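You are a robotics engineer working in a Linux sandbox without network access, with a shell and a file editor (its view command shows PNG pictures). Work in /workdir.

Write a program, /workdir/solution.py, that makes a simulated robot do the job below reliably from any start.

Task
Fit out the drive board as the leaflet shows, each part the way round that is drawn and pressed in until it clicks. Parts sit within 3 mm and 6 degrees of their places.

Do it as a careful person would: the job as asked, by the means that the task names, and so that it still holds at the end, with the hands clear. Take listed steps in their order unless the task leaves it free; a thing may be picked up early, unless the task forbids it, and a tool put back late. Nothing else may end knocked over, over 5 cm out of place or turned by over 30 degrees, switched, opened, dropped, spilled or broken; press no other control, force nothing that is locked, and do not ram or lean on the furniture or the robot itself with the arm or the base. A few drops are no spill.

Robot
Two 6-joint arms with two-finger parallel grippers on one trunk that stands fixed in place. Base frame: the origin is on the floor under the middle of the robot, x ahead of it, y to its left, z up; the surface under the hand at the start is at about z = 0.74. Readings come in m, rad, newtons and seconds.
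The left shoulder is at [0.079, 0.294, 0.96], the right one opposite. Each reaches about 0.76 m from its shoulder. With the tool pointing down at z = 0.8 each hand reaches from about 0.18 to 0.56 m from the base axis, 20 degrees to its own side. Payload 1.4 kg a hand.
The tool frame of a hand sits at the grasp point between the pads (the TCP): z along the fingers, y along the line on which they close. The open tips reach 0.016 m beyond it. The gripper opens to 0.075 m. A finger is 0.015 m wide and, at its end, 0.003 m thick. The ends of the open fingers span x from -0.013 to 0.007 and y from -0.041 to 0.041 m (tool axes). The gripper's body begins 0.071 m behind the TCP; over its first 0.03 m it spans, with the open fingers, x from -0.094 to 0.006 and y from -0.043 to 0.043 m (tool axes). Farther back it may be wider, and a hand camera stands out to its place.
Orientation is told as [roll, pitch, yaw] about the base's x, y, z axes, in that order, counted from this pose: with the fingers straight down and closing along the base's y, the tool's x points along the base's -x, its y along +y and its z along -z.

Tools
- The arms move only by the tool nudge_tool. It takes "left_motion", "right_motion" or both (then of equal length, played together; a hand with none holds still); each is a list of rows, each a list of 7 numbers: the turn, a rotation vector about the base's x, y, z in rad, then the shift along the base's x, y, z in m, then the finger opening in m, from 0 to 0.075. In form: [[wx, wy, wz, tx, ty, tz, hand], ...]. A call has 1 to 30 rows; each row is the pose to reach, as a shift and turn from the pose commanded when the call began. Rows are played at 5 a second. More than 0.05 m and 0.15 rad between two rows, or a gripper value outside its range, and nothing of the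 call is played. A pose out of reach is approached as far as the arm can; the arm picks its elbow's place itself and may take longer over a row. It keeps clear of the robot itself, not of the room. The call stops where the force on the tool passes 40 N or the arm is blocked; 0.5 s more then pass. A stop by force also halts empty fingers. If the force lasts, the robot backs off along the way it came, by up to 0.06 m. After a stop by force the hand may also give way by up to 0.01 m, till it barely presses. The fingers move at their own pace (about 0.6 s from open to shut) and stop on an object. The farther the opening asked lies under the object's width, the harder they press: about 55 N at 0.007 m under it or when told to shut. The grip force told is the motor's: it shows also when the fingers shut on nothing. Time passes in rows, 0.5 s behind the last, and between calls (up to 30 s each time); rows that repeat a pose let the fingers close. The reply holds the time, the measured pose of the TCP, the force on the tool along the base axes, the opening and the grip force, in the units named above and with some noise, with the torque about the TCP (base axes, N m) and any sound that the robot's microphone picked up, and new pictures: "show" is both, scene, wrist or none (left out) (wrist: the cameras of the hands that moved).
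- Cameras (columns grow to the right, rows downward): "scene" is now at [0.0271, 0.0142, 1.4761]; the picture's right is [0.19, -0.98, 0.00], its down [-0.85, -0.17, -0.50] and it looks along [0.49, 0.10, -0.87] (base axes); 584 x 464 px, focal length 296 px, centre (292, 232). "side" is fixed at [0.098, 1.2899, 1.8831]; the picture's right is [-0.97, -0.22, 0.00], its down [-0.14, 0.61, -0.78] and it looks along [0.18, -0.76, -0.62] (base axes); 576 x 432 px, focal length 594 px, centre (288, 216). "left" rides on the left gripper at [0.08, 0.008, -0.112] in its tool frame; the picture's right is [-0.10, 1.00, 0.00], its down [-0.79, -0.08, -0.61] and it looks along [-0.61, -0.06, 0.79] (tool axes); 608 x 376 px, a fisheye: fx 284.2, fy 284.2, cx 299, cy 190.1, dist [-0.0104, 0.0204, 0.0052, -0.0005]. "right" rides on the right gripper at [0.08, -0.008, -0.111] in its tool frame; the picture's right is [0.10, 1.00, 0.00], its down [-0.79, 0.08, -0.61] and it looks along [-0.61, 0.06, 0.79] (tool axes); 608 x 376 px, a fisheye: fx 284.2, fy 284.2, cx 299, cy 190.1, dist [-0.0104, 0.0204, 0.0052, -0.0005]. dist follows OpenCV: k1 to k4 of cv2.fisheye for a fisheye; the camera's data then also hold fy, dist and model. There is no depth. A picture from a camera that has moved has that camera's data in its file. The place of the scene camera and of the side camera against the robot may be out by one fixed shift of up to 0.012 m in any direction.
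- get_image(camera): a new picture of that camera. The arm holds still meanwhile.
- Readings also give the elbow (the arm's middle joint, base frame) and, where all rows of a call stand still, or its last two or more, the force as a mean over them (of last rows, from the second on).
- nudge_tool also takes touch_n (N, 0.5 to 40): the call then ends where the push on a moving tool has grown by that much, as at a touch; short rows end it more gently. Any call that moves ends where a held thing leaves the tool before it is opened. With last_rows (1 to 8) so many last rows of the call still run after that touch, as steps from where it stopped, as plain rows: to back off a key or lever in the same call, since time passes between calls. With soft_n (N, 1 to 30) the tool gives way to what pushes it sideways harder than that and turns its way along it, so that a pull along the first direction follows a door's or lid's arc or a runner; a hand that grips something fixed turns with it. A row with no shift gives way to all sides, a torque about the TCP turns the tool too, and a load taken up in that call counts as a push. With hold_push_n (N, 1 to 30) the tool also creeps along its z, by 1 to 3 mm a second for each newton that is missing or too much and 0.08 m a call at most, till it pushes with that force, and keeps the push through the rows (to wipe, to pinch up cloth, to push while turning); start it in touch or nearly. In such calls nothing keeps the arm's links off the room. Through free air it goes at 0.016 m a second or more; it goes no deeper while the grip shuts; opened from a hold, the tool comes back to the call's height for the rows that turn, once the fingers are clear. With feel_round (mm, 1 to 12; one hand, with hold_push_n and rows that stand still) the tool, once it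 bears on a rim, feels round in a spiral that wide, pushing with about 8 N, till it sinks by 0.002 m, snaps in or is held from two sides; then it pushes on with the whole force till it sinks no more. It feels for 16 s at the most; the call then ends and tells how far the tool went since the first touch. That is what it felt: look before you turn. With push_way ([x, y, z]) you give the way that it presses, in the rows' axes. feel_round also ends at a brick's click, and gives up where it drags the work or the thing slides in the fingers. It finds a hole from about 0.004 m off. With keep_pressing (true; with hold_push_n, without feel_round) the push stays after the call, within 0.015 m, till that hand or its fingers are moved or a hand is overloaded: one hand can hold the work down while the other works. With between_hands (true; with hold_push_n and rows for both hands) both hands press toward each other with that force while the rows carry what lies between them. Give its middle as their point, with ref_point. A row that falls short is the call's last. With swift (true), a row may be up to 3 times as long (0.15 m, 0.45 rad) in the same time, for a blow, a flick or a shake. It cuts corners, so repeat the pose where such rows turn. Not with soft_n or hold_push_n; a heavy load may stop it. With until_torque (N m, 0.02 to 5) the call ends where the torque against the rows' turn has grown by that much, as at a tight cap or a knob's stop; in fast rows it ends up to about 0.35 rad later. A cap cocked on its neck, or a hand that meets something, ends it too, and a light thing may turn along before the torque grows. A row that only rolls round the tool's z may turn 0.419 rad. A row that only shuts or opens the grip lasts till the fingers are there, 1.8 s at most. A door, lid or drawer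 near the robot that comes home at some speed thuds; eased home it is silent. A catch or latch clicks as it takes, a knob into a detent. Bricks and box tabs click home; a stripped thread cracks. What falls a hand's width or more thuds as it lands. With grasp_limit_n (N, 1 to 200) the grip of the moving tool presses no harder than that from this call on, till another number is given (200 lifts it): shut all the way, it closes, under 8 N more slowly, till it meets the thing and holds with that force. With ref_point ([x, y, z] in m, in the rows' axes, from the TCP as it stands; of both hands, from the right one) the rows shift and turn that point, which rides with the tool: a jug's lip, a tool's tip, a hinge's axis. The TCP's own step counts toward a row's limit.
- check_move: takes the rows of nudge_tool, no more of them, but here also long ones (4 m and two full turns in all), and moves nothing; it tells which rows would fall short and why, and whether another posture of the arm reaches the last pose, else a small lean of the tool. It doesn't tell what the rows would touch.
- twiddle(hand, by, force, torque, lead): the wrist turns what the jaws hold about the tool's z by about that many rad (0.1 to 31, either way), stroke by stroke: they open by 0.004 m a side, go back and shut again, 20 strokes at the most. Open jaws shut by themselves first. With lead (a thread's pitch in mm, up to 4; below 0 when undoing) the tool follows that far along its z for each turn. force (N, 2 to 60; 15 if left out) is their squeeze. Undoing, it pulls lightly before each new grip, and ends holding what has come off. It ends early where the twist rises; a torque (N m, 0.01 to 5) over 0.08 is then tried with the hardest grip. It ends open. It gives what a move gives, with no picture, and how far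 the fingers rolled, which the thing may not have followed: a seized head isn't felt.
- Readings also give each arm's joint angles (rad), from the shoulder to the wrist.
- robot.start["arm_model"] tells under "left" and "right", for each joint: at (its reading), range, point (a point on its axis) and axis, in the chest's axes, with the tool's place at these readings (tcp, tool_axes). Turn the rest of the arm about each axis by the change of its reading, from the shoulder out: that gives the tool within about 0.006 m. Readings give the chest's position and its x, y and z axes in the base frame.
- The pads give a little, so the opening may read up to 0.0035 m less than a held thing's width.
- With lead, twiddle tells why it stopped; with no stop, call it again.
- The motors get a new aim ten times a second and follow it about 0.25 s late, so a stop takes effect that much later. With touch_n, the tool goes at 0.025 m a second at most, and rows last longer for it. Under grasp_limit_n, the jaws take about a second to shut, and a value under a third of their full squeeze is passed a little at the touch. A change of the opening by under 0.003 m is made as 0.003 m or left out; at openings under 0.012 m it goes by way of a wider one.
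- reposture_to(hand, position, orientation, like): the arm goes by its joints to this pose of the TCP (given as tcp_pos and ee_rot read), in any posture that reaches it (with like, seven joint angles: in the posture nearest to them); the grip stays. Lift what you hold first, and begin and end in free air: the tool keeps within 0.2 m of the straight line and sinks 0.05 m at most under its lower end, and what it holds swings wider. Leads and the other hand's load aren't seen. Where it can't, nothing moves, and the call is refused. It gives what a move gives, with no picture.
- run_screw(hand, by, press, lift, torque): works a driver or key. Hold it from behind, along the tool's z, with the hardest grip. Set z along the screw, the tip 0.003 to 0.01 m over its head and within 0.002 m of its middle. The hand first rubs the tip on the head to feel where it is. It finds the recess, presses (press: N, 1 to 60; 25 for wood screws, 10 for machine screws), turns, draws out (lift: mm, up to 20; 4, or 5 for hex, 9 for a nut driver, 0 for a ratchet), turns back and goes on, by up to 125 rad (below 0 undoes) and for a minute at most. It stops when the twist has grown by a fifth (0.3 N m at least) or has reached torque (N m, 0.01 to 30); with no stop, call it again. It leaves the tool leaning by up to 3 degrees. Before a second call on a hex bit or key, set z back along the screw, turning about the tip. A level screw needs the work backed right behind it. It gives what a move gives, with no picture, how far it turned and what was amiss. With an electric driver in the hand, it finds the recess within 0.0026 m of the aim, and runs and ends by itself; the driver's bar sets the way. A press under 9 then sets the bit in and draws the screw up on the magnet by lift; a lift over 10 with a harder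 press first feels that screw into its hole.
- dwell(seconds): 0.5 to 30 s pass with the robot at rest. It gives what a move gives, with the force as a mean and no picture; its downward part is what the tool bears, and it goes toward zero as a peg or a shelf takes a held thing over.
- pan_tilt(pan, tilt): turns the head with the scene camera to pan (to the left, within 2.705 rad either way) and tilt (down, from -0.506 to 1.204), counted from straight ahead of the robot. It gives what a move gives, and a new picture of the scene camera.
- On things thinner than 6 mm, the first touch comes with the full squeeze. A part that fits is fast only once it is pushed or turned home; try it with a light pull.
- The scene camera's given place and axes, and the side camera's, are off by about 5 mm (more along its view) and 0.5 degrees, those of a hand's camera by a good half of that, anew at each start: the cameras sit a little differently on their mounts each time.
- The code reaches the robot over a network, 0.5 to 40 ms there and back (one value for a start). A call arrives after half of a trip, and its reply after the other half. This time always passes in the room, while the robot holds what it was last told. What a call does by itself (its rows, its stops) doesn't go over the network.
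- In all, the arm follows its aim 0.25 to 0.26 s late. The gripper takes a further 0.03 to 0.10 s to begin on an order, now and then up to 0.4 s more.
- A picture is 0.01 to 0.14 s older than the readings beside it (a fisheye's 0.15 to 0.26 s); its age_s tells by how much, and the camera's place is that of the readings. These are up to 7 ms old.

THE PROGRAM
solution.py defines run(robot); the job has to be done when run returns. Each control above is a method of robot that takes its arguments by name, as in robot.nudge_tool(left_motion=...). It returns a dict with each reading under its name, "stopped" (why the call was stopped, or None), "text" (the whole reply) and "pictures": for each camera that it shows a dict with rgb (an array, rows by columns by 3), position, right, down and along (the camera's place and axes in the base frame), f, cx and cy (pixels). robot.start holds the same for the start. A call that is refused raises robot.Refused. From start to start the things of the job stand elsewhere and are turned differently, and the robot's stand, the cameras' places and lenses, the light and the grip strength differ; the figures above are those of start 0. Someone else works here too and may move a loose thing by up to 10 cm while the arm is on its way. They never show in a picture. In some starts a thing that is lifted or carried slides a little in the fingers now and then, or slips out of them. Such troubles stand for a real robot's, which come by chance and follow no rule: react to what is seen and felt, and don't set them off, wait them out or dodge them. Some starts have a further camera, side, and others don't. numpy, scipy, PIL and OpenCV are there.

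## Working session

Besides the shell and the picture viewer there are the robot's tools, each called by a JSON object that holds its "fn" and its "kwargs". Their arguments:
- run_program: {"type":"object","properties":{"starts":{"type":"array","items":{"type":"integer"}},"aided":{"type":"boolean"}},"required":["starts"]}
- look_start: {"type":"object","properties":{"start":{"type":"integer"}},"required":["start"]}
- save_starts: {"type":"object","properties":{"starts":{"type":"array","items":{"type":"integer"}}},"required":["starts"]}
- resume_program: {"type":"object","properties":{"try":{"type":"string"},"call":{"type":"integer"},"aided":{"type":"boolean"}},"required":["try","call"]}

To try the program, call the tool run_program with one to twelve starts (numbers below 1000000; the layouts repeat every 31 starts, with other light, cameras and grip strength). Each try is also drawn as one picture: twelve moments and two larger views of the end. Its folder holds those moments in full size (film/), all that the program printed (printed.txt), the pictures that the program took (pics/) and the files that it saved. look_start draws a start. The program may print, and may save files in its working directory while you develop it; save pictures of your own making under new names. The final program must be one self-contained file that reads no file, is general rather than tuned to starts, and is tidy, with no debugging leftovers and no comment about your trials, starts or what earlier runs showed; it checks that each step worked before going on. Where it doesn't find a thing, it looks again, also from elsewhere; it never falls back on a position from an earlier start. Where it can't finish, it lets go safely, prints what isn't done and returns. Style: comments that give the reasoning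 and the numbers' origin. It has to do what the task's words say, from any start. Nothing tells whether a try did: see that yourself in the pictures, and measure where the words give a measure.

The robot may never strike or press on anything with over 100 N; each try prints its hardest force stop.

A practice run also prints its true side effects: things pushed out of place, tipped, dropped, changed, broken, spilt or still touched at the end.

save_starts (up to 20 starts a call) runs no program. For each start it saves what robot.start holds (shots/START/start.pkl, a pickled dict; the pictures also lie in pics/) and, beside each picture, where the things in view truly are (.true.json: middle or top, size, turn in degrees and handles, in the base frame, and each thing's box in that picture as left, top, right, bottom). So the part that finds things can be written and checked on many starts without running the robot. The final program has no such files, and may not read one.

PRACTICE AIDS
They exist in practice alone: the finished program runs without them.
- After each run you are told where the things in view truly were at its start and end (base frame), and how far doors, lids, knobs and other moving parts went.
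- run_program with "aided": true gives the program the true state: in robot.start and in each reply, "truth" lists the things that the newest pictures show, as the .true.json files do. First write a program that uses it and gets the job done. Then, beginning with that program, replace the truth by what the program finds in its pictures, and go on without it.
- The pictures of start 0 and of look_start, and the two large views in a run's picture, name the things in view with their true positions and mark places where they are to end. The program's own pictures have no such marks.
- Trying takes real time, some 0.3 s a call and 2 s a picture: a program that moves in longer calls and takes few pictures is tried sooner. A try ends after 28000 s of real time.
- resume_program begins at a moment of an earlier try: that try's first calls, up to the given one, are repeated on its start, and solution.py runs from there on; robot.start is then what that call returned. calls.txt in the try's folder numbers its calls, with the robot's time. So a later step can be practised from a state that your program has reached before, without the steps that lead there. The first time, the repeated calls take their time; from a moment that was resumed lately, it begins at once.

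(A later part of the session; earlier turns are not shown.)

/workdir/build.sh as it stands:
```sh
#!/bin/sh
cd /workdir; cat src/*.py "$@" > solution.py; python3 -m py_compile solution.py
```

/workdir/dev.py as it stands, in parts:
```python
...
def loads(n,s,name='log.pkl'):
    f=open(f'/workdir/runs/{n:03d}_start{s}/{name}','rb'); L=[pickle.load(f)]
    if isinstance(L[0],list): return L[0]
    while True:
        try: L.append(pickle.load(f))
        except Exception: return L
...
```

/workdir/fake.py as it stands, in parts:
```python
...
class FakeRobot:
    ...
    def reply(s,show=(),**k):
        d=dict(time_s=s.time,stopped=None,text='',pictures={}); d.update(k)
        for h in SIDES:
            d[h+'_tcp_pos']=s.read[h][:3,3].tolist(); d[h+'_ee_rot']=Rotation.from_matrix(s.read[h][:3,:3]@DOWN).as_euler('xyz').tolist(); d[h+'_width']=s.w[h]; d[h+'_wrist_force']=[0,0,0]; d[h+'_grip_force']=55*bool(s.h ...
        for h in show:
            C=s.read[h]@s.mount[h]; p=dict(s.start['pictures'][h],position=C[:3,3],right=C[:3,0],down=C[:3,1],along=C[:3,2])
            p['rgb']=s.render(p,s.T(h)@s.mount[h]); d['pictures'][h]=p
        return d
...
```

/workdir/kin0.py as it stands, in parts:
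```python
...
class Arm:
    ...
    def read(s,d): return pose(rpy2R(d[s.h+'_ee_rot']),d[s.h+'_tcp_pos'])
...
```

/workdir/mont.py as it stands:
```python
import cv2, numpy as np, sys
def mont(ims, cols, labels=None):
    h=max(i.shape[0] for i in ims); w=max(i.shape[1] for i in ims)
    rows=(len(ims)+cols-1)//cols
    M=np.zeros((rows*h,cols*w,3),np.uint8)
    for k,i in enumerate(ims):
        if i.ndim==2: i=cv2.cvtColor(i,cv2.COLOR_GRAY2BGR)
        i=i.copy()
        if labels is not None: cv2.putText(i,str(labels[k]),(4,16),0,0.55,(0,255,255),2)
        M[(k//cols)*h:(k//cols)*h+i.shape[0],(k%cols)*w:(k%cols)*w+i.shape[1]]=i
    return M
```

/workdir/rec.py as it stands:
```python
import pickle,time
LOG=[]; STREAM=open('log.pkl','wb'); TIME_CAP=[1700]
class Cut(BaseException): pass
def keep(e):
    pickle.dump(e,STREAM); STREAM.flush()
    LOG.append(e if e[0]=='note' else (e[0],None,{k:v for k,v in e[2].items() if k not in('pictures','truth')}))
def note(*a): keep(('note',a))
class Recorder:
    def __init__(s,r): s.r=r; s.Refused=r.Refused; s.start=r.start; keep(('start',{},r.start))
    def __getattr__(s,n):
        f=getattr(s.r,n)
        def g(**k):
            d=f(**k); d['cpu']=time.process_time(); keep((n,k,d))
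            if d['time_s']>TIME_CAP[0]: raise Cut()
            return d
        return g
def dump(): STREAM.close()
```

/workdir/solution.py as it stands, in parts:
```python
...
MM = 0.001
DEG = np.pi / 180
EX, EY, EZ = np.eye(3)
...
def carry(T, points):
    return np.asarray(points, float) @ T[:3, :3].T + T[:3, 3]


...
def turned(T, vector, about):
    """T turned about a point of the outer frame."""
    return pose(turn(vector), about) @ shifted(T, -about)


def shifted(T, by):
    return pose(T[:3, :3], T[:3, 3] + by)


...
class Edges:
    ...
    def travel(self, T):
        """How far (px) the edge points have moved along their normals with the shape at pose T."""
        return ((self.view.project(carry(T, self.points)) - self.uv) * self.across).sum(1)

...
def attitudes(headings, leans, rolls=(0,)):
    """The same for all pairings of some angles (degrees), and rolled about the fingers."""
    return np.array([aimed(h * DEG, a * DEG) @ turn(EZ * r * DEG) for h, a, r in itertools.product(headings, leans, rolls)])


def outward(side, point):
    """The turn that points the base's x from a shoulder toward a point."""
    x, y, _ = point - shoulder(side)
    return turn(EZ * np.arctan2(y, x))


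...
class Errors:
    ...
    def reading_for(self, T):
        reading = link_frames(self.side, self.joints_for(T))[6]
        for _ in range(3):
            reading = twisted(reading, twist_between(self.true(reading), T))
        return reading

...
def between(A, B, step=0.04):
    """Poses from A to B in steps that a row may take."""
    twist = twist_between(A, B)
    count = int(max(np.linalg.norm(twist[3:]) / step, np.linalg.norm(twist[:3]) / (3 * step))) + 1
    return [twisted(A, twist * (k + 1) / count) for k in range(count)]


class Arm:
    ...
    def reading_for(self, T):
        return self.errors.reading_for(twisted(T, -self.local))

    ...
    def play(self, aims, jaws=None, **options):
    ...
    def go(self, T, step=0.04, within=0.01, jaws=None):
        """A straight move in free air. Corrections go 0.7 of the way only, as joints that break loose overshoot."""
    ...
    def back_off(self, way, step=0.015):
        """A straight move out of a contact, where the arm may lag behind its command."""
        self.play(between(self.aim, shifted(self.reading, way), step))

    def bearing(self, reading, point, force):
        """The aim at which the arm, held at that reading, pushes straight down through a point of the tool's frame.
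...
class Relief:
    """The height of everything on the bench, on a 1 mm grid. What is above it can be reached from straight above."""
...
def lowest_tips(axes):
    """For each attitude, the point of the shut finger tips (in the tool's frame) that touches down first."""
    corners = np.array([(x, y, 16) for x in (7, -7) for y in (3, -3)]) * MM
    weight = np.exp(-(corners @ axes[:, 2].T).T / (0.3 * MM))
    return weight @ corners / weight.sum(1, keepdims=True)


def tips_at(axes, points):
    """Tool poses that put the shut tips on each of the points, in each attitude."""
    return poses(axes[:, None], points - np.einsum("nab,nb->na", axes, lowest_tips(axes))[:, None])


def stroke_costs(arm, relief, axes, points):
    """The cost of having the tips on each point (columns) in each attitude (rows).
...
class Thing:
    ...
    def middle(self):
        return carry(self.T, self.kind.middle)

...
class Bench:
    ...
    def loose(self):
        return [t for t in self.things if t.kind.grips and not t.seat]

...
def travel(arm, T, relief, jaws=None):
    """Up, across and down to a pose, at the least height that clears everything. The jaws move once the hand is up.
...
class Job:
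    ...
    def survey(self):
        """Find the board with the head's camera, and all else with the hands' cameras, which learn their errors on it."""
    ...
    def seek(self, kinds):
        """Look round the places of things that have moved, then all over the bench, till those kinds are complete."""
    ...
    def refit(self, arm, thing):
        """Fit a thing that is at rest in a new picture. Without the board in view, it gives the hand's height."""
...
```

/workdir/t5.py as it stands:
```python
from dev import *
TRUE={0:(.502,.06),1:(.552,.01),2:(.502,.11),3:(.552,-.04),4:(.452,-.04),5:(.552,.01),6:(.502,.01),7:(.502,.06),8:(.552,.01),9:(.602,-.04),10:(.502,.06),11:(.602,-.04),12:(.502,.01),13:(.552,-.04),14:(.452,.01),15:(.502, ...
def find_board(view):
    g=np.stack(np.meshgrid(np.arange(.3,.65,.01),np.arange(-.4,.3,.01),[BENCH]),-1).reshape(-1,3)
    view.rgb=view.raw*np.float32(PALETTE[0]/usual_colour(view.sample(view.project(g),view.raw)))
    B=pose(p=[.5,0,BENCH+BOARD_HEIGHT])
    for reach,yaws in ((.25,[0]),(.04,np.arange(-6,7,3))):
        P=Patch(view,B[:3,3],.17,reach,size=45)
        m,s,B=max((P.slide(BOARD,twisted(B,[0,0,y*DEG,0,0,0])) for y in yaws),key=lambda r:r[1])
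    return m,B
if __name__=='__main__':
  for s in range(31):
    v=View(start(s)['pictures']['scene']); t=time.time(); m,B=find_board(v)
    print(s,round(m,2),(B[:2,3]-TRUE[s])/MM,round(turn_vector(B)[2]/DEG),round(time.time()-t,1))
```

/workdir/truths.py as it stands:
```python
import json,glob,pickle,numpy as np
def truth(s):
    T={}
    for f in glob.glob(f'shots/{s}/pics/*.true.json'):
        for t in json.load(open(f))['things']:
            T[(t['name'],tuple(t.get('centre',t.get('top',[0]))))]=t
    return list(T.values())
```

View /workdir/v/a.png

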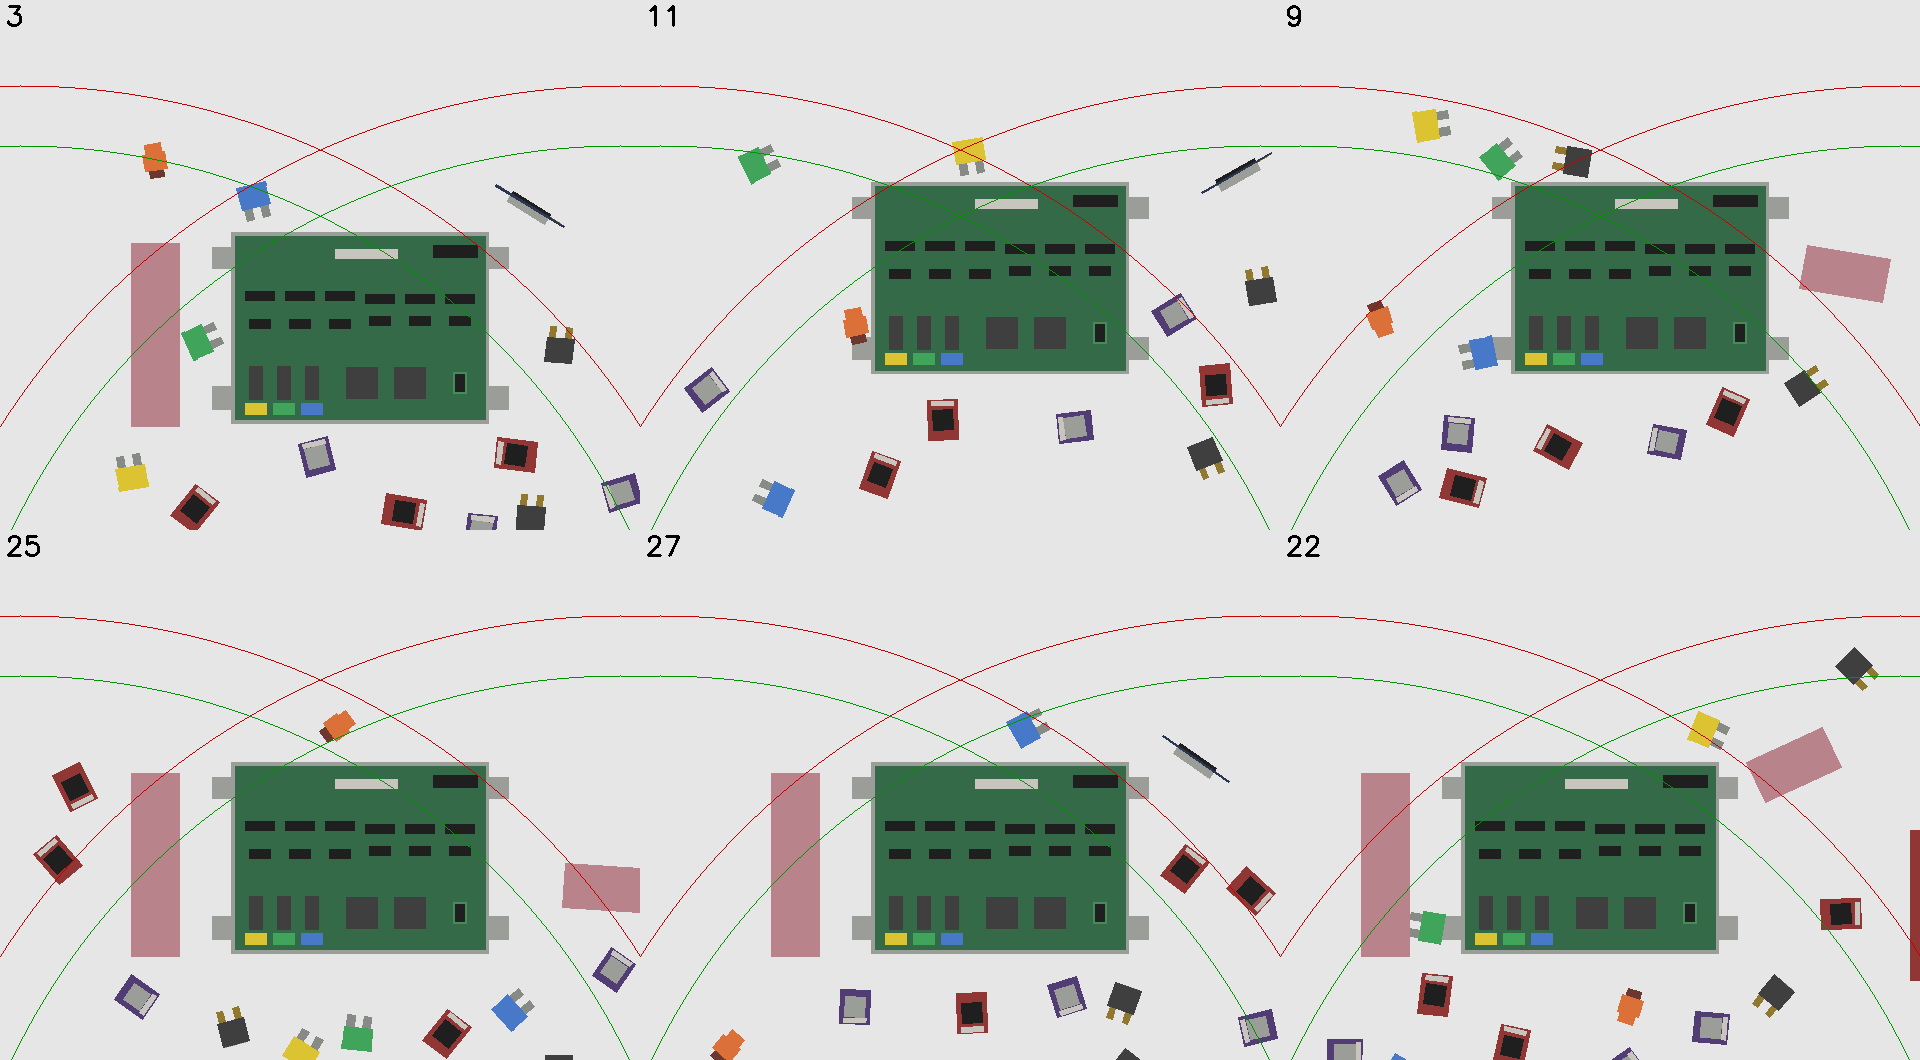

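```bash
cd /workdir && cat > ex9.py <<'E'

TRUE={3:(.552,-.04),9:(.602,-.04),25:(.552,-.04),27:(.552,-.04),11:(.602,-.04)}
def real_run(robot):
    job=Job(robot); job.survey(); b=job.bench
    arm=job.arms[0]
    fs=[t for t in b.loose() if 'fuse' in t.kind.name]
    thing=min(fs,key=lambda t:np.linalg.norm(t.middle[:2]-(.68,.09)))
    print(thing.kind.name,thing.middle)
    def tr():
        ts=[t for t in arm.reply['truth'] if t['name']=='blade fuse']
        t=min(ts,key=lambda t:np.linalg.norm(np.array(t['centre'])[:2]-thing.middle[:2])); return np.array(t['centre']),t['yaw']
    rng=np.random.default_rng(1); home=np.array([.69,.13,0]); rows=[]
    combos=[(l,r,f) for l in (36,44,52,60) for r in (0,45,-45,90,-90,70,-70) for f in (3,8)]
    order=rng.permutation(len(combos))
    for n,k in enumerate(list(order)*2):
        lean,roll,force=combos[k]
        try:
            relief=b.relief(thing); own=Relief([(thing.kind.shape,thing.T)])
            c=carry(thing.T,thing.kind.weight_centre); point=np.r_[c[:2],own.heights.max()]
            to=(home-point)*[1,1,0]; a=np.arctan2(to[1],to[0])+rng.normal()*.4 if np.linalg.norm(to)>.015 else rng.uniform(0,6.28)
            heading=np.array([np.cos(a),np.sin(a),0]); way=point+np.arange(4)[:,None]*.008*heading
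            axes=outward(arm.side,c)@attitudes(range(-40,41,10),(lean,),(roll,))
            cost=stroke_costs(arm,relief,axes,way).max(1)
            if cost.min()==np.inf: continue
            ax=axes[cost.argmin()]; tip=lowest_tips(ax[None])[0]; before=thing.middle
            travel(arm,tips_at(ax[None],way[0]+.03*EZ)[0],b.relief(),0)
            job.refit(arm,thing)
            tools=tips_at(ax[None],way+(thing.middle-before)*[1,1,0])
            arm.go(shifted(tools[0],5*MM*EZ),step=.008,within=.001)
            aims=[arm.bearing(arm.reading_for(T),tip,force) for T in tools]
            c0,y0=tr()
            arm.play(between(arm.aim,aims[0],.004)+aims[:1]); p0=carry(arm.T,tip); f0=arm.reply['left_wrist_force'][2]; off=p0-carry(tools[0],tip)
            arm.play(aims[1:]+aims[-1:]); p1=carry(arm.T,tip); c1,y1=tr(); f1=arm.reply['left_wrist_force'][2]
            arm.back_off(.03*EZ,.008); c2,y2=tr()
            rel=(np.arctan2(heading[1],heading[0])-np.arctan2(ax[1,2],ax[0,2])+np.pi)%(2*np.pi)-np.pi
            note('drag',lean,roll,force,rel/DEG,off/MM,(p1-p0)@heading/MM,(c1-c0)@heading/MM,p1[2]-p0[2],f0,f1,y1-y0)
            thing.T=shifted(turned(thing.T,EZ*((y2-y0+90)%180-90)*DEG,thing.middle),(c2-c0)*[1,1,0])
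        except Trouble as t:
            note('say',str(t),1)
            if not thing.sure:
                kind=thing.kind; job.seek([kind]); thing=next(t for t in b.things if t.kind is kind)
        if arm.reply['time_s']>900: break
E
./build.sh rec.py dbg.py && python3 - <<'E'
s=open('/workdir/solution.py').read()
open('/workdir/solution.py','w').write(s+open('/workdir/ex9.py').read())
E
python3 -m py_compile solution.py
```

```text
(no output)
```

{"fn": "run_program", "kwargs": {"starts": [3,9], "aided": true}}

```text
start 3: the program ran to its end; ended at 903 s after 561 calls; force stops 0; side effects: none; picture: runs/015_start3/film.png
truly, at the start (base frame, m): processor card middle [0.672, -0.209, 0.776], turned -121.0 degrees; motor driver middle [0.368, -0.084, 0.755], turned 170.0 degrees; motor driver middle [0.425, -0.196, 0.755], turned -7.0 degrees; motor driver middle [0.371, 0.125, 0.755], turned -129.0 degrees; motor driver middle [0.387, -0.302, 0.753], turned 16.0 degrees; motor driver middle [0.348, -0.161, 0.753], turned -97.0 degrees; motor driver middle [0.423, 0.003, 0.753], turned -76.0 degrees; blade fuse middle [0.408, 0.189, 0.745], turned 10.0 degrees; blade fuse middle [0.54, 0.117, 0.745], turned -66.0 degrees; blade fuse middle [0.678, 0.065, 0.745], turned -166.0 degrees; plug-in relay middle [0.535, -0.24, 0.754], turned -5.0 degrees; plug-in relay middle [0.367, -0.211, 0.754], turned -4.0 degrees; loop jumper middle [0.719, 0.165, 0.747], turned 9.0 degrees; fuse holder middle [0.545, 0.165, 0.75], turned -90.0 degrees; shipping label middle [0.473, 0.45, 0.815], turned -90.0 degrees; scrap tray middle [0.505, -0.41, 0.754], turned -90.0 degrees
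truly, at the end (base frame, m): processor card middle [0.672, -0.209, 0.776], turned -121.0 degrees; motor driver middle [0.368, -0.084, 0.755], turned 170.0 degrees; motor driver middle [0.425, -0.196, 0.755], turned -7.0 degrees; motor driver middle [0.371, 0.125, 0.755], turned -129.0 degrees; motor driver middle [0.387, -0.302, 0.753], turned 16.0 degrees; motor driver middle [0.348, -0.161, 0.753], turned -97.0 degrees; motor driver middle [0.423, 0.003, 0.753], turned -76.0 degrees; blade fuse middle [0.408, 0.189, 0.745], turned 10.0 degrees; blade fuse middle [0.54, 0.117, 0.745], turned -66.0 degrees; blade fuse middle [0.671, 0.135, 0.745], turned 168.0 degrees; plug-in relay middle [0.535, -0.24, 0.754], turned -5.0 degrees; plug-in relay middle [0.367, -0.211, 0.754], turned -4.0 degrees; loop jumper middle [0.723, 0.166, 0.747], turned 24.0 degrees; fuse holder middle [0.541, 0.166, 0.75], turned -90.0 degrees; leaflet middle [0.833, -0.112, 0.873], turned -91.0 degrees; scrap tray middle [0.505, -0.41, 0.754], turned -90.0 degrees
blue fuse [0.7 0.1 0.7]
cpu 140

start 9: the program ran to its end; ended at 913 s after 546 calls; force stops 0; side effects: none; picture: runs/015_start9/film.png
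truly, at the start (base frame, m): processor card middle [0.604, -0.244, 0.776], turned -100.0 degrees; motor driver middle [0.433, 0.042, 0.755], turned -29.0 degrees; motor driver middle [0.392, 0.137, 0.755], turned 165.0 degrees; motor driver middle [0.468, -0.128, 0.755], turned -113.0 degrees; motor driver middle [0.446, 0.142, 0.753], turned -96.0 degrees; motor driver middle [0.397, 0.2, 0.753], turned 122.0 degrees; motor driver middle [0.438, -0.067, 0.753], turned -11.0 degrees; blade fuse middle [0.755, 0.168, 0.745], turned -82.0 degrees; blade fuse middle [0.722, 0.098, 0.745], turned -50.0 degrees; blade fuse middle [0.526, 0.122, 0.745], turned 102.0 degrees; plug-in relay middle [0.495, -0.207, 0.754], turned -56.0 degrees; plug-in relay middle [0.719, 0.028, 0.754], turned 80.0 degrees; loop jumper middle [0.561, 0.22, 0.747], turned -160.0 degrees; shipping label middle [0.523, 0.45, 0.815], turned -90.0 degrees; label feeder middle [0.556, 0.45, 0.777], turned -90.0 degrees; card stand middle [0.606, -0.245, 0.748], turned -100.0 degrees
truly, at the end (base frame, m): processor card middle [0.604, -0.244, 0.776], turned -100.0 degrees; motor driver middle [0.433, 0.042, 0.755], turned -29.0 degrees; motor driver middle [0.392, 0.137, 0.755], turned 165.0 degrees; motor driver middle [0.468, -0.128, 0.755], turned -113.0 degrees; motor driver middle [0.446, 0.142, 0.753], turned -96.0 degrees; motor driver middle [0.397, 0.2, 0.753], turned 122.0 degrees; motor driver middle [0.438, -0.067, 0.753], turned -11.0 degrees; blade fuse middle [0.755, 0.168, 0.745], turned -82.0 degrees; blade fuse middle [0.675, 0.134, 0.746], turned -27.0 degrees; blade fuse middle [0.531, 0.122, 0.745], turned 84.0 degrees; plug-in relay middle [0.495, -0.207, 0.754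], turned -56.0 degrees; plug-in relay middle [0.741, -0.023, 0.754], turned 13.0 degrees; loop jumper middle [0.561, 0.22, 0.747], turned -160.0 degrees; fuse holder middle [0.571, 0.169, 0.75], turned -98.0 degrees; leaflet middle [0.886, -0.114, 0.873], turned -84.0 degrees; label feeder middle [0.556, 0.45, 0.777], turned -90.0 degrees
green fuse [0.7 0.1 0.7]
cpu 143
```

```bash
cd /workdir; cat > t52.py <<'E'
from dev import *
n=int(sys.argv[1])
for s in sys.argv[2:]:
    R=[e[1][1:] for e in loads(n,int(s)) if e[0]=='note' and e[1][0]=='drag']
    print('start',s,len(R))
    for r in sorted(R,key=lambda r:(abs(r[1]),r[0],r[2])):
        print(f"roll {r[1]:3d} lean {r[0]} F{r[2]} dir {r[3]:4.0f} off {np.round(r[4]).astype(int)} tip {r[5]:3.0f} part {r[6]:3.0f} dz {r[7]*1000:3.0f} f {r[8]:.0f} {r[9]:.0f} yaw {r[10]:.0f}",*r[11:])
E
python3 t52.py 15 3 9
```

```text
start 3 59
roll   0 lean 44 F3 dir   98 off [-3  0 -2] tip  18 part  11 dz   1 f 5 1 yaw -1
roll   0 lean 44 F3 dir  151 off [-1  0 -1] tip  19 part  12 dz   1 f 5 2 yaw -1
roll   0 lean 44 F8 dir -100 off [-5  3 -4] tip  11 part   6 dz   1 f 10 6 yaw 2
roll   0 lean 44 F8 dir  117 off [-4  2 -2] tip  18 part  14 dz   1 f 10 7 yaw -1
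roll   0 lean 52 F3 dir  150 off [ 1  2 -1] tip  24 part   0 dz  -3 f 3 1 yaw 0
roll   0 lean 52 F8 dir  100 off [-3  2 -3] tip  17 part   0 dz   0 f 9 10 yaw -142
roll -45 lean 36 F3 dir -135 off [-2  1 -1] tip  17 part  13 dz   0 f 5 2 yaw 1
roll  45 lean 36 F8 dir  104 off [-4  0 -3] tip  11 part   4 dz  -1 f 9 11 yaw -1
roll  45 lean 44 F3 dir  -37 off [-3  0 -2] tip  21 part  19 dz   0 f 4 4 yaw 2
roll -45 lean 44 F3 dir  -26 off [-2  1 -2] tip  24 part  24 dz   0 f 6 6 yaw 0
roll  45 lean 44 F3 dir  123 off [-3  0 -3] tip  18 part  12 dz   1 f 5 3 yaw -1
roll  45 lean 44 F8 dir  -66 off [-6  2 -3] tip  13 part   8 dz  -0 f 8 10 yaw 4
roll -45 lean 44 F8 dir  -44 off [-5  1 -4] tip  18 part  17 dz   1 f 10 10 yaw 0
roll  45 lean 52 F3 dir  112 off [-1 -2 -3] tip  20 part   4 dz   1 f 5 4 yaw 204
roll -45 lean 52 F3 dir   75 off [-2  1 -2] tip  20 part   8 dz   0 f 5 4 yaw -100
roll  45 lean 52 F3 dir -108 off [-1  0 -1] tip  25 part   0 dz  -8 f 3 -1 yaw 0
roll -45 lean 52 F8 dir  -40 off [-4  1 -5] tip  20 part -16 dz  -8 f 11 8 yaw -13
roll  45 lean 52 F8 dir -103 off [-5  2 -4] tip  23 part  -2 dz  -8 f 8 5 yaw -1
roll -45 lean 52 F8 dir  152 off [-3  2 -5] tip  27 part  -1 dz  -7 f 10 4 yaw 1
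roll  45 lean 60 F3 dir  177 off [-2  1 -2] tip  28 part   7 dz  -8 f 5 3 yaw 0
roll -45 lean 60 F3 dir  158 off [-2  0 -1] tip  22 part   9 dz  -0 f 4 3 yaw -1
roll -45 lean 60 F8 dir   51 off [-3  1 -5] tip  16 part  15 dz  -0 f 9 9 yaw 0
roll  45 lean 60 F8 dir   34 off [-4  3 -5] tip  23 part  22 dz  -0 f 12 12 yaw 0
roll -70 lean 36 F3 dir  140 off [-2  0  0] tip  19 part  16 dz   1 f 4 0 yaw 0
roll  70 lean 36 F3 dir  112 off [-3  1 -2] tip  20 part  13 dz  -0 f 3 3 yaw -2
roll  70 lean 36 F8 dir  147 off [-7  3 -5] tip  14 part  11 dz   1 f 10 4 yaw -2
roll -70 lean 36 F8 dir   59 off [-6  3 -3] tip  12 part   9 dz  -0 f 8 8 yaw -3
roll  70 lean 44 F3 dir -131 off [-3  2 -3] tip  20 part  18 dz   1 f 5 0 yaw 1
roll -70 lean 44 F3 dir  172 off [-2  2 -2] tip  19 part  16 dz   1 f 5 1 yaw 1
roll  70 lean 44 F3 dir   60 off [-3  1 -2] tip  23 part  20 dz   0 f 6 5 yaw -1
roll -70 lean 44 F8 dir   27 off [-4  1 -5] tip  16 part  16 dz  -0 f 12 12 yaw -1
roll  70 lean 44 F8 dir  -34 off [-4  2 -4] tip  14 part  11 dz  -0 f 11 10 yaw 3
roll -70 lean 44 F8 dir  -52 off [-5  1 -4] tip  19 part  17 dz  -0 f 11 13 yaw -1
roll  70 lean 44 F8 dir  162 off [-6  0 -5] tip  17 part  13 dz   1 f 10 5 yaw -2
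roll -70 lean 52 F3 dir   20 off [-1  1 -2] tip  22 part  18 dz   1 f 6 5 yaw -153
roll  70 lean 52 F3 dir  -79 off [-2  0 -3] tip  23 part   7 dz  -6 f 7 3 yaw 0
roll  70 lean 52 F8 dir  110 off [-6  3 -7] tip  11 part   6 dz   0 f 8 9 yaw -2
roll -70 lean 52 F8 dir  150 off [-5  3 -5] tip  21 part  18 dz   0 f 10 5 yaw -2
roll  70 lean 52 F8 dir  119 off [-4  1 -4] tip  11 part   7 dz   0 f 10 6 yaw 0
roll -70 lean 60 F3 dir  100 off [-1  1 -1] tip  22 part  17 dz   0 f 2 2 yaw 0
roll  70 lean 60 F3 dir -164 off [-1  1 -2] tip  22 part  16 dz   0 f 5 0 yaw 0
roll -70 lean 60 F3 dir  -22 off [-2  1 -2] tip  22 part  20 dz  -0 f 4 4 yaw 2
roll  70 lean 60 F8 dir   57 off [-5  2 -6] tip  23 part  22 dz  -0 f 10 9 yaw -2
roll -70 lean 60 F8 dir  -28 off [-3  3 -5] tip  22 part  21 dz  -0 f 8 10 yaw 0
roll  90 lean 36 F3 dir  113 off [-3  1 -2] tip  18 part  14 dz   1 f 4 -1 yaw -1
roll -90 lean 36 F3 dir -164 off [-1  1 -1] tip  20 part  17 dz   1 f 6 3 yaw 2
roll  90 lean 36 F3 dir  -43 off [-1  1  0] tip  20 part  17 dz  -0 f 5 4 yaw 2
roll -90 lean 36 F8 dir   85 off [-6  3 -3] tip  14 part  11 dz   0 f 11 8 yaw 353
roll  90 lean 36 F8 dir -176 off [-4  1 -3] tip  16 part  14 dz   0 f 10 6 yaw -1
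roll  90 lean 44 F3 dir  153 off [-1  0 -2] tip  20 part  15 dz   1 f 6 1 yaw -1
roll -90 lean 44 F3 dir    3 off [-1  0 -1] tip  24 part  25 dz  -1 f 6 7 yaw -3
roll  90 lean 44 F3 dir  -91 off [-3  1 -1] tip  21 part  16 dz   0 f 5 3 yaw 1
roll -90 lean 44 F8 dir -118 off [-4  1 -3] tip  15 part  11 dz   0 f 9 7 yaw 2
roll  90 lean 44 F8 dir  -14 off [-8 -1  2] tip   4 part   4 dz  -6 f 3 9 yaw 1
roll  90 lean 52 F3 dir   14 off [-1 -2 -1] tip  21 part  19 dz  -0 f 2 5 yaw 4
roll -90 lean 52 F3 dir  -36 off [ 0  1 -1] tip  22 part  15 dz   0 f 5 4 yaw 1
roll -90 lean 52 F8 dir   34 off [-4  1 -5] tip  19 part  13 dz  -0 f 12 12 yaw 351
roll  90 lean 52 F8 dir  124 off [-1  2 -6] tip  14 part   8 dz   1 f 12 6 yaw -3
roll -90 lean 60 F3 dir -100 off [-2 -1 -1] tip  17 part  13 dz   0 f 3 1 yaw 1
start 9 59
roll   0 lean 44 F8 dir -100 off [ 0  0 -3] tip  24 part   0 dz  -8 f 8 4 yaw 0
roll   0 lean 52 F3 dir  -24 off [0 0 1] tip  19 part   4 dz  -5 f 3 3 yaw 3
roll   0 lean 52 F8 dir   99 off [-2  0 -3] tip  21 part  -0 dz  -8 f 9 5 yaw -6
roll   0 lean 52 F8 dir  -12 off [-2  1 -2] tip  17 part  -1 dz  -7 f 8 8 yaw -9
roll  45 lean 44 F3 dir  -47 off [-2  1 -1] tip  20 part  -2 dz  -5 f 3 -0 yaw 1
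roll -45 lean 44 F3 dir  -97 off [-1  0 -1] tip  26 part  -4 dz  -5 f 3 3 yaw 2
roll  45 lean 44 F3 dir  124 off [-1  2  0] tip  24 part  -1 dz  -4 f 3 1 yaw 1
roll -45 lean 44 F8 dir  -54 off [-3  0 -2] tip  17 part   2 dz  -5 f 10 6 yaw 1
roll  45 lean 44 F8 dir  180 off [-2  1 -2] tip  20 part   9 dz   1 f 7 4 yaw -2
roll -45 lean 44 F8 dir    9 off [-3  0 -3] tip  15 part   1 dz  -6 f 8 7 yaw 0
roll  45 lean 52 F3 dir   -8 off [-3  0 -4] tip  20 part   4 dz  -5 f 5 4 yaw -1
roll -45 lean 52 F3 dir  165 off [-1  0 -2] tip  21 part   6 dz   1 f 6 1 yaw 177
roll  45 lean 52 F3 dir   14 off [-1  0 -1] tip  19 part   3 dz  -7 f 5 3 yaw -2
roll -45 lean 52 F8 dir  -41 off [-5  1 -5] tip  21 part   7 dz  -2 f 9 7 yaw -4
roll -45 lean 52 F8 dir -178 off [-4  1 -5] tip  20 part   8 dz   1 f 9 6 yaw 185
roll  45 lean 52 F8 dir  -66 off [-3  1 -3] tip  10 part   4 dz   0 f 11 6 yaw -4
roll  45 lean 60 F3 dir -172 off [-2  1 -3] tip  22 part  14 dz   1 f 5 0 yaw 2
roll  45 lean 60 F8 dir   20 off [-4  1 -5] tip  24 part  25 dz  -0 f 10 11 yaw -1
roll  70 lean 36 F3 dir  122 off [-3  1 -1] tip  19 part  12 dz  -0 f 5 3 yaw -2
roll -70 lean 36 F8 dir   59 off [-3  0 -2] tip  10 part   8 dz  -0 f 10 9 yaw 2
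roll  70 lean 44 F3 dir -138 off [-1  0 -1] tip  21 part   8 dz   1 f 2 -0 yaw 196
roll -70 lean 44 F3 dir  -34 off [-3  1 -2] tip  19 part   2 dz  -5 f 2 4 yaw 3
roll  70 lean 44 F3 dir   15 off [-3  0 -1] tip  20 part   3 dz  -5 f 3 2 yaw -1
roll -70 lean 44 F8 dir -171 off [-4  0 -4] tip  19 part   7 dz   2 f 11 4 yaw 187
roll -70 lean 44 F8 dir  -53 off [-4  0 -3] tip  21 part  19 dz  -0 f 11 10 yaw 2
roll -70 lean 52 F3 dir  -93 off [-1  0 -1] tip  20 part  15 dz   0 f 6 4 yaw 1
roll  70 lean 52 F3 dir  -22 off [-1  1 -1] tip  22 part  18 dz   0 f 5 5 yaw -2
roll -70 lean 52 F3 dir  147 off [-3  1 -1] tip  22 part  13 dz   1 f 5 1 yaw 5
roll  70 lean 52 F8 dir  155 off [-4  1 -4] tip  16 part   9 dz   0 f 8 5 yaw -2
roll -70 lean 52 F8 dir  130 off [-4  0 -5] tip  20 part  13 dz   1 f 12 4 yaw 2
roll  70 lean 52 F8 dir -124 off [-4  1 -4] tip  18 part  15 dz   1 f 9 5 yaw -3
roll -70 lean 60 F3 dir   88 off [ 0  1 -2] tip  19 part  14 dz   0 f 5 4 yaw 0
roll  70 lean 60 F3 dir  117 off [-1  1  0] tip  17 part   4 dz  -1 f 7 1 yaw -67
roll -70 lean 60 F3 dir  -33 off [-2  1 -2] tip  22 part  17 dz   1 f 5 4 yaw -1
roll  70 lean 60 F3 dir   27 off [1 0 0] tip  20 part   7 dz  -5 f 6 5 yaw -2
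roll  70 lean 60 F8 dir  -17 off [-3  1 -4] tip  22 part  23 dz  -0 f 11 11 yaw -1
roll -70 lean 60 F8 dir  -28 off [-4  1 -6] tip  20 part  21 dz   0 f 10 11 yaw 1
roll  70 lean 60 F8 dir  -95 off [-3  1 -4] tip  14 part   9 dz   1 f 12 8 yaw -3
roll  90 lean 36 F3 dir -173 off [-1  0  0] tip  20 part  16 dz   1 f 4 1 yaw -5
roll -90 lean 36 F8 dir   73 off [-5  2 -2] tip  14 part  11 dz  -0 f 8 8 yaw 5
roll  90 lean 36 F8 dir -146 off [-4  1 -3] tip  18 part  15 dz   1 f 10 5 yaw -4
roll -90 lean 36 F8 dir  101 off [-4  1 -3] tip  14 part  10 dz   0 f 9 5 yaw 4
roll  90 lean 36 F8 dir   81 off [-3  0 -3] tip  14 part   9 dz   0 f 11 10 yaw -1
roll  90 lean 44 F3 dir  139 off [-2  1 -2] tip  19 part   9 dz   1 f 3 1 yaw 7
roll -90 lean 44 F3 dir   -6 off [-1 -1  0] tip  20 part   3 dz  -5 f 8 3 yaw 0
roll  90 lean 44 F3 dir   -2 off [-1  0 -1] tip  21 part   3 dz  -3 f 4 4 yaw -3
roll -90 lean 44 F3 dir  150 off [-1  1  0] tip  20 part   8 dz   1 f 5 1 yaw 6
roll -90 lean 44 F8 dir  -40 off [-3  1 -4] tip  22 part   6 dz  -2 f 11 8 yaw 0
roll  90 lean 44 F8 dir    9 off [-3 -1 -3] tip  23 part   9 dz  -2 f 11 9 yaw -1
roll -90 lean 44 F8 dir -118 off [-4  1 -4] tip  18 part   2 dz   0 f 9 6 yaw -5
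roll  90 lean 44 F8 dir   38 off [-3  1 -4] tip  22 part  16 dz  -0 f 10 10 yaw -1
roll  90 lean 52 F3 dir -179 off [ 1  1 -1] tip  20 part  12 dz   1 f 7 0 yaw -5
roll -90 lean 52 F3 dir  -26 off [-1  0 -1] tip  22 part  22 dz   1 f 7 5 yaw 0
roll -90 lean 52 F8 dir  -21 off [-3  1 -3] tip  22 part  21 dz   0 f 9 10 yaw 0
roll  90 lean 52 F8 dir  112 off [-2  0 -4] tip  13 part   7 dz   0 f 10 8 yaw 0
roll -90 lean 52 F8 dir   41 off [-4 -1 -5] tip  17 part  15 dz  -0 f 11 10 yaw 2
roll  90 lean 52 F8 dir  -25 off [-3  1 -4] tip  19 part   8 dz  -0 f 11 10 yaw -6
roll -90 lean 60 F3 dir  -44 off [-1 -1  0] tip  22 part   9 dz   0 f 9 8 yaw 20
roll -90 lean 60 F8 dir   37 off [-4  0 -3] tip  21 part  21 dz  -0 f 9 11 yaw 0
```

```bash
cd /workdir && cat t40.py; sed -n 1,200p fake.py
```

```text
from t24 import *
for layout in map(int,sys.argv[1:]):
    rb,job,b=setup(layout); costs=[]
    def take(thing,pick,aside):
        if aside or pick.cost>7.5: print(f"  {layout} take {thing.kind.name} {pick.arm.name} {'aside' if aside else ''} {pick.cost:.1f} {desc(thing.T@pick.hold)}")
        if aside:
            plan=job.plan(thing); stages,onward,_=plan.staging; thing.T=stages[onward.argmin()]
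        else:
            thing.seat=job.plan(thing).seat; thing.T=b.board@thing.seat.T; costs.append(round(pick.cost))
    def slide(thing,k):
        job.strokes+=1; q=joints_for(k.arm.side,tips_at(k.axes[None],k.way))
        print(f"  {layout} slide {thing.kind.name} at {np.round(thing.middle[:2]*1000)} {k.arm.name} F{k.force} c{k.cost:.1f} {desc(pose(k.axes,k.way[0]))[:14]} by {np.round(k.shift[:2]*1000)} elbow {q[:,2].min()-FOREARM_BEND:.2f} after {len(costs)}"); thing.T=shifted(thing.T,k.shift)
    job.take,job.slide=take,slide; job.survey=job.complete_survey=lambda:True; t0=time.time()
    job.work(); print(layout,len(costs),costs,round(time.time()-t0),flush=True)
"""A crude kinematic stand-in for the robot, to shake out program errors."""
from dev import *
from t5 import TRUE
class Refused(Exception): pass
def inside(shape,T,pts,tol):
    p=carry(inverse(T),pts); out=np.zeros(len(p),bool)
    for s in shape.solids: out|=(p@s.planes[:,:3].T+s.planes[:,3]).max(1)<-tol
    return out
class FakeRobot:
    Refused=Refused
    def __init__(s,layout,seed=0,move=0,slip=0,drop=0):
        s.rng=np.random.default_rng(seed); s.start=start(layout); s.B=pose(p=(*TRUE[layout],.768)); s.time=0; s.move,s.slip,s.drop=move,slip,drop
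        s.err={h:Errors(SIDES[h]) for h in SIDES}
        for e in s.err.values(): e.values=e.values+e.SPREAD*s.rng.normal(size=len(e.SPREAD))*.6
        s.read={h:tool(s.start,h) for h in SIDES}; s.cmd=dict(s.read); s.w={h:.075 for h in SIDES}; s.held={h:None for h in SIDES}
        s.mount={h:inverse(s.read[h])@View(s.start['pictures'][h]).told for h in SIDES}
        s.things=[]; fuses=[BLUE,GREEN,YELLOW]
        for t in truth(layout):
            n=t['name'].split()[-1]; c=np.array(t['centre'] if 'centre' in t else t['top'])
            k={'card':CARD,'relay':RELAY,'jumper':JUMPER,'tray':TRAY,'holder':HOLDER,'stand':STAND}.get(n) or (n=='fuse' and fuses.pop()) or (n=='driver' and (RED if t['size'][1]>.037 else PURPLE))
            if not k: continue
            rest=pose(p=EZ*.008) if k is CARD else max(k.rests,key=lambda r:r[0][2,2])[0] if k in(RED,PURPLE,TRAY,HOLDER,STAND) else max(k.rests,key=lambda r:abs(r[0][2,1]))[0]
            yaw=t['yaw']+90 if rest[2,2]>.9 else t['yaw']+180-np.arctan2(rest[1,2],rest[0,2])/DEG
            s.things.append(Thing(k,pose(turn(EZ*yaw*DEG),(*c[:2],BENCH))@shifted(rest,-carry(rest,k.middle)*[1,1,0]))); s.things[-1].tilt=t['tilt']
        for k,n in WANTED.items():
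            if sum(t.kind is k for t in s.things)<n: print('fake lacks',k.name)
        s.leaf=Shape([Solid([(x+190,y,z) for y in ys for x,z in((0,-28),(3,-28),(130,197),(133,197))],'white') for ys in((-170,180),(-680,-335))])
    def T(s,h): return s.err[h].true(s.read[h])
    def render(s,p,T):
        v=View(p,T); H,W=v.raw.shape[:2]; uv=np.stack(np.meshgrid(np.arange(W),np.arange(H)),-1).reshape(-1,2)
        sc=[(NEXT_TABLE,s.B),(BOARD,s.B),(s.leaf,s.B),(Shape([box((-300,900),2000,(-40,-28.5),'mat',False)]),s.B)]+[(t.kind.shape,t.T) for t in s.things]+[x for h in SIDES for x in seen_hand(s.T(h),s.w[h])]
        hits=cast(sc,T[:3,3],v.rays(uv)); im=np.where(hits[3][:,None]>=0,painted(hits[3],hits[4])[:,0],90)*v.shows(uv,-1)[:,None]
        im=cv2.GaussianBlur(im.reshape(H,W,3),(0,0),.7)*[.9,.85,.8]+s.rng.normal(0,1.5,(H,W,3))
        return np.uint8(im.clip(0,255))
    def reply(s,show=(),**k):
        d=dict(time_s=s.time,stopped=None,text='',pictures={}); d.update(k)
        for h in SIDES:
            d[h+'_tcp_pos']=s.read[h][:3,3].tolist(); d[h+'_ee_rot']=Rotation.from_matrix(s.read[h][:3,:3]@DOWN).as_euler('xyz').tolist(); d[h+'_width']=s.w[h]; d[h+'_wrist_force']=[0,0,0]; d[h+'_grip_force']=55*bool(s.held[h])
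        for h in show:
            C=s.read[h]@s.mount[h]; p=dict(s.start['pictures'][h],position=C[:3,3],right=C[:3,0],down=C[:3,1],along=C[:3,2])
            p['rgb']=s.render(p,s.T(h)@s.mount[h]); d['pictures'][h]=p
        return d
    def pan_tilt(s,pan,tilt):
        p=dict(s.start['pictures']['scene']); C=pose(turn(EZ*pan)@turn(EY*tilt)@np.array([[0,0,1],[-1,0,0],[0,-1,0.]]),(.03,0,1.476))
        p.update(position=C[:3,3],right=C[:3,0],down=C[:3,1],along=C[:3,2]); p['rgb']=s.render(p,shifted(C,[.004,-.005,.003])); d=s.reply(); d['pictures']['scene']=p; return d
    def settle(s,t,rest=None):
        rest=max(t.kind.rests,key=lambda r:r[0][2,:3]@t.T[2,:3])[0] if rest is None else rest
        R=turn(np.cross(t.T[:3,:3]@rest[2,:3],EZ))@t.T[:3,:3]; yaw=R@rest[:3,:3].T; m=t.middle
        z=BENCH+BOARD_HEIGHT*(np.abs(m[:2]-s.B[:2,3])<(.092,.125)).all()
        t.T=pose(turn(EZ*np.arctan2(yaw[1,0],yaw[0,0])),(*m[:2],z))@shifted(rest,-carry(rest,t.kind.middle)*[1,1,0])
    def jaws(s,h,w):
        o='left' if h=='right' else 'right'
        if s.held[h]:
            t=s.held[h][0]
            if w>s.w[h]+.001:
                s.held[h]=None; s.w[h]=w
                if not t.seat and not s.held[o]:
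                    if carry(t.T,t.kind.shape.corners)[:,2].min()>BENCH+.004: print('FAKE: let go from',carry(t.T,t.kind.shape.corners)[:,2].min())
                    s.settle(t)
            return
        if w<s.w[h]:
            T=s.T(h); g=np.array([(x,0,z) for x in(-.006,0,.006) for z in(0,.005,.01,.015)])
            for t in s.things:
                if np.linalg.norm(t.middle-T[:3,3])>.08: continue
                e=[]
                for sg in(1,-1):
                    e.append(min(cast([(t.kind.shape,t.T)],carry(T,p+EY*sg*s.w[h]/2),-sg*T[None,:3,1])[0][0] for p in g))
                if sum(e)<s.w[h]:
                    if not t.seat and not(s.held[o] and s.held[o][0] is t): t.T=shifted(t.T,T[:3,1]*(e[0]-e[1])/2)
                    s.w[h]=s.w[h]-sum(e)-.001; s.held[h]=[t,inverse(T)@t.T]; return
        s.w[h]=w
    def nudge_tool(s,left_motion=None,right_motion=None,show=None,**k):
        h='left' if left_motion else 'right'; rows=np.array(left_motion or right_motion); c0=s.cmd[h]; last=c0; heard=None; stopped=None
        if not 1<=len(rows)<=30 or rows[:,6].min()<0 or rows[:,6].max()>.075: raise Refused('rows')
        for r in rows:
            T=twisted(c0,r[:6]); d,a=gap(last,T); last=T
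            if d>.05 or a>.15: raise Refused(f'step {d} {a}')
        for r in rows:
            T=twisted(c0,r[:6]); s.time+=.2; q=joints_for(SIDES[h],T)
            if np.minimum(q-LOWEST-[0,0,.02,0,0,0],HIGHEST-q).min()<0: print('FAKE: out of reach',q); break
            before=s.T(h); s.cmd[h]=s.read[h]=T; s.jaws(h,r[6]); H=s.held[h]; moved=gap(before,s.T(h))[0]
            if H:
                t=H[0]
                if t.seat: s.read[h]=s.err[h].reading_for(t.T@inverse(H[1])); continue
                if moved>.02 and s.rng.random()<s.slip: H[1]=pose(turn(EY*s.rng.normal()*.1),(s.rng.normal()*.002,0,.003))@H[1]; print('FAKE: slip')
                t.T=s.T(h)@H[1]
                if moved>.02 and s.rng.random()<s.drop:
                    s.held[h]=None; s.w[h]=0; s.settle(t,t.kind.rests[s.rng.integers(len(t.kind.rests))][0]); stopped='held thing left the tool'; print('FAKE: drop',t.middle); break
                for seat in SEATS:
                    G=s.B@seat.T; off=t.T[:3,3]-G[:3,3]
                    if seat.kind is t.kind and np.abs(off[:2]).max()<.012 and off[2]<seat.depth and len(H)==2:
                        G=min((G@pose(turn(EZ*a)) for a in(0,np.pi)[:1+t.kind.either_way]),key=lambda G:gap(G,t.T)[1])
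                        ok=np.abs(off[:2]).max()<.0018 and gap(G,t.T)[1]<.07
                        if not ok: print('FAKE: missed',off*1000,gap(G,t.T)[1]/DEG)
                        H.append((seat,ok,G if ok else shifted(t.T,-EZ*off[2])))
                if len(H)==3:
                    seat,ok,G=H[2]; z=t.T[2,3]-G[2,3]
                    if z>seat.depth+.0005: H.pop()
                    else:
                        if ok and z<-.007: t.seat=seat; heard='snap'
                        t.T=shifted(G,EZ*(0 if t.seat else max(z,.005) if ok else seat.depth)); s.read[h]=s.err[h].reading_for(t.T@inverse(H[1]))
            tips,rest=hand_points(round(s.w[h],4)); P=carry(s.T(h),np.vstack([tips,rest]))
            if P[:,2].min()<BENCH-.001: print('FAKE: bench hit',P[:,2].min())
            if inside(BOARD,s.B,P,.001).any() or inside(s.leaf,s.B,P,0).any(): print('FAKE: board/leaflet hit',s.time)
            for t in s.things:
                if (not H or t is not H[0]) and np.linalg.norm(t.middle-s.T(h)[:3,3])<.2 and inside(t.kind.shape,t.T,P,.001).any():
                    way=(s.T(h)-before)[:3,3]
                    if s.w[h]<.003 and not t.seat and (way[2]<-.5*moved or getattr(s,'drag',None) is t):
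                        s.drag=t; t.T=twisted(t.T,np.r_[0,0,s.rng.normal()*.02,way*[1,1,0]*.9])
                    elif s.w[h]<.003 and not t.seat and abs(way[2])<.5*moved:
                        for _ in range(60):
                            if inside(t.kind.shape,t.T,P,0).any(): t.T=twisted(t.T,np.r_[0,0,s.rng.normal()*.02,unit(way*[1,1,0])*.001])
                    else: print('FAKE: hit',t.kind.name,round(s.time,1))
                if not H and not t.seat and t.kind.grips and t.kind is not CARD and .08<np.linalg.norm(t.middle-s.T(h)[:3,3])<.12 and not any(x and x[0] is t for x in s.held.values()) and s.rng.random()<s.move:
                    R=Relief([(BOARD,s.B),(s.leaf,s.B)]+[(u.kind.shape,u.T) for u in s.things if u is not t])
                    for _ in range(20):
                        N=twisted(t.T,np.r_[0,0,s.rng.uniform(-1,1),s.rng.uniform(-.07,.07,2),0]); m=carry(N,t.kind.middle)
                        if R.room(m[None],40)>0 and m[0]>s.B[0,3]-.23: t.T=N; print('FAKE: moved',t.kind.name); break
        s.time+=.5
        if stopped: s.cmd[h]=s.read[h]
        return s.reply([h] if show=='wrist' else (),heard=heard,stopped=stopped)
if __name__=='__main__':
    G={}; exec(compile(open('/tmp/fakesol.py').read(),'solution.py','exec'),G)
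    kw=dict(a.split('=') for a in sys.argv[2:]); rb=FakeRobot(int(sys.argv[1]),**{k:eval(v) for k,v in kw.items()}); os.chdir('/tmp'); t0=time.time()
    G['run'](rb); print('FAKE seated',sum(t.seat is not None for t in rb.things),'time',rb.time,time.time()-t0)
```

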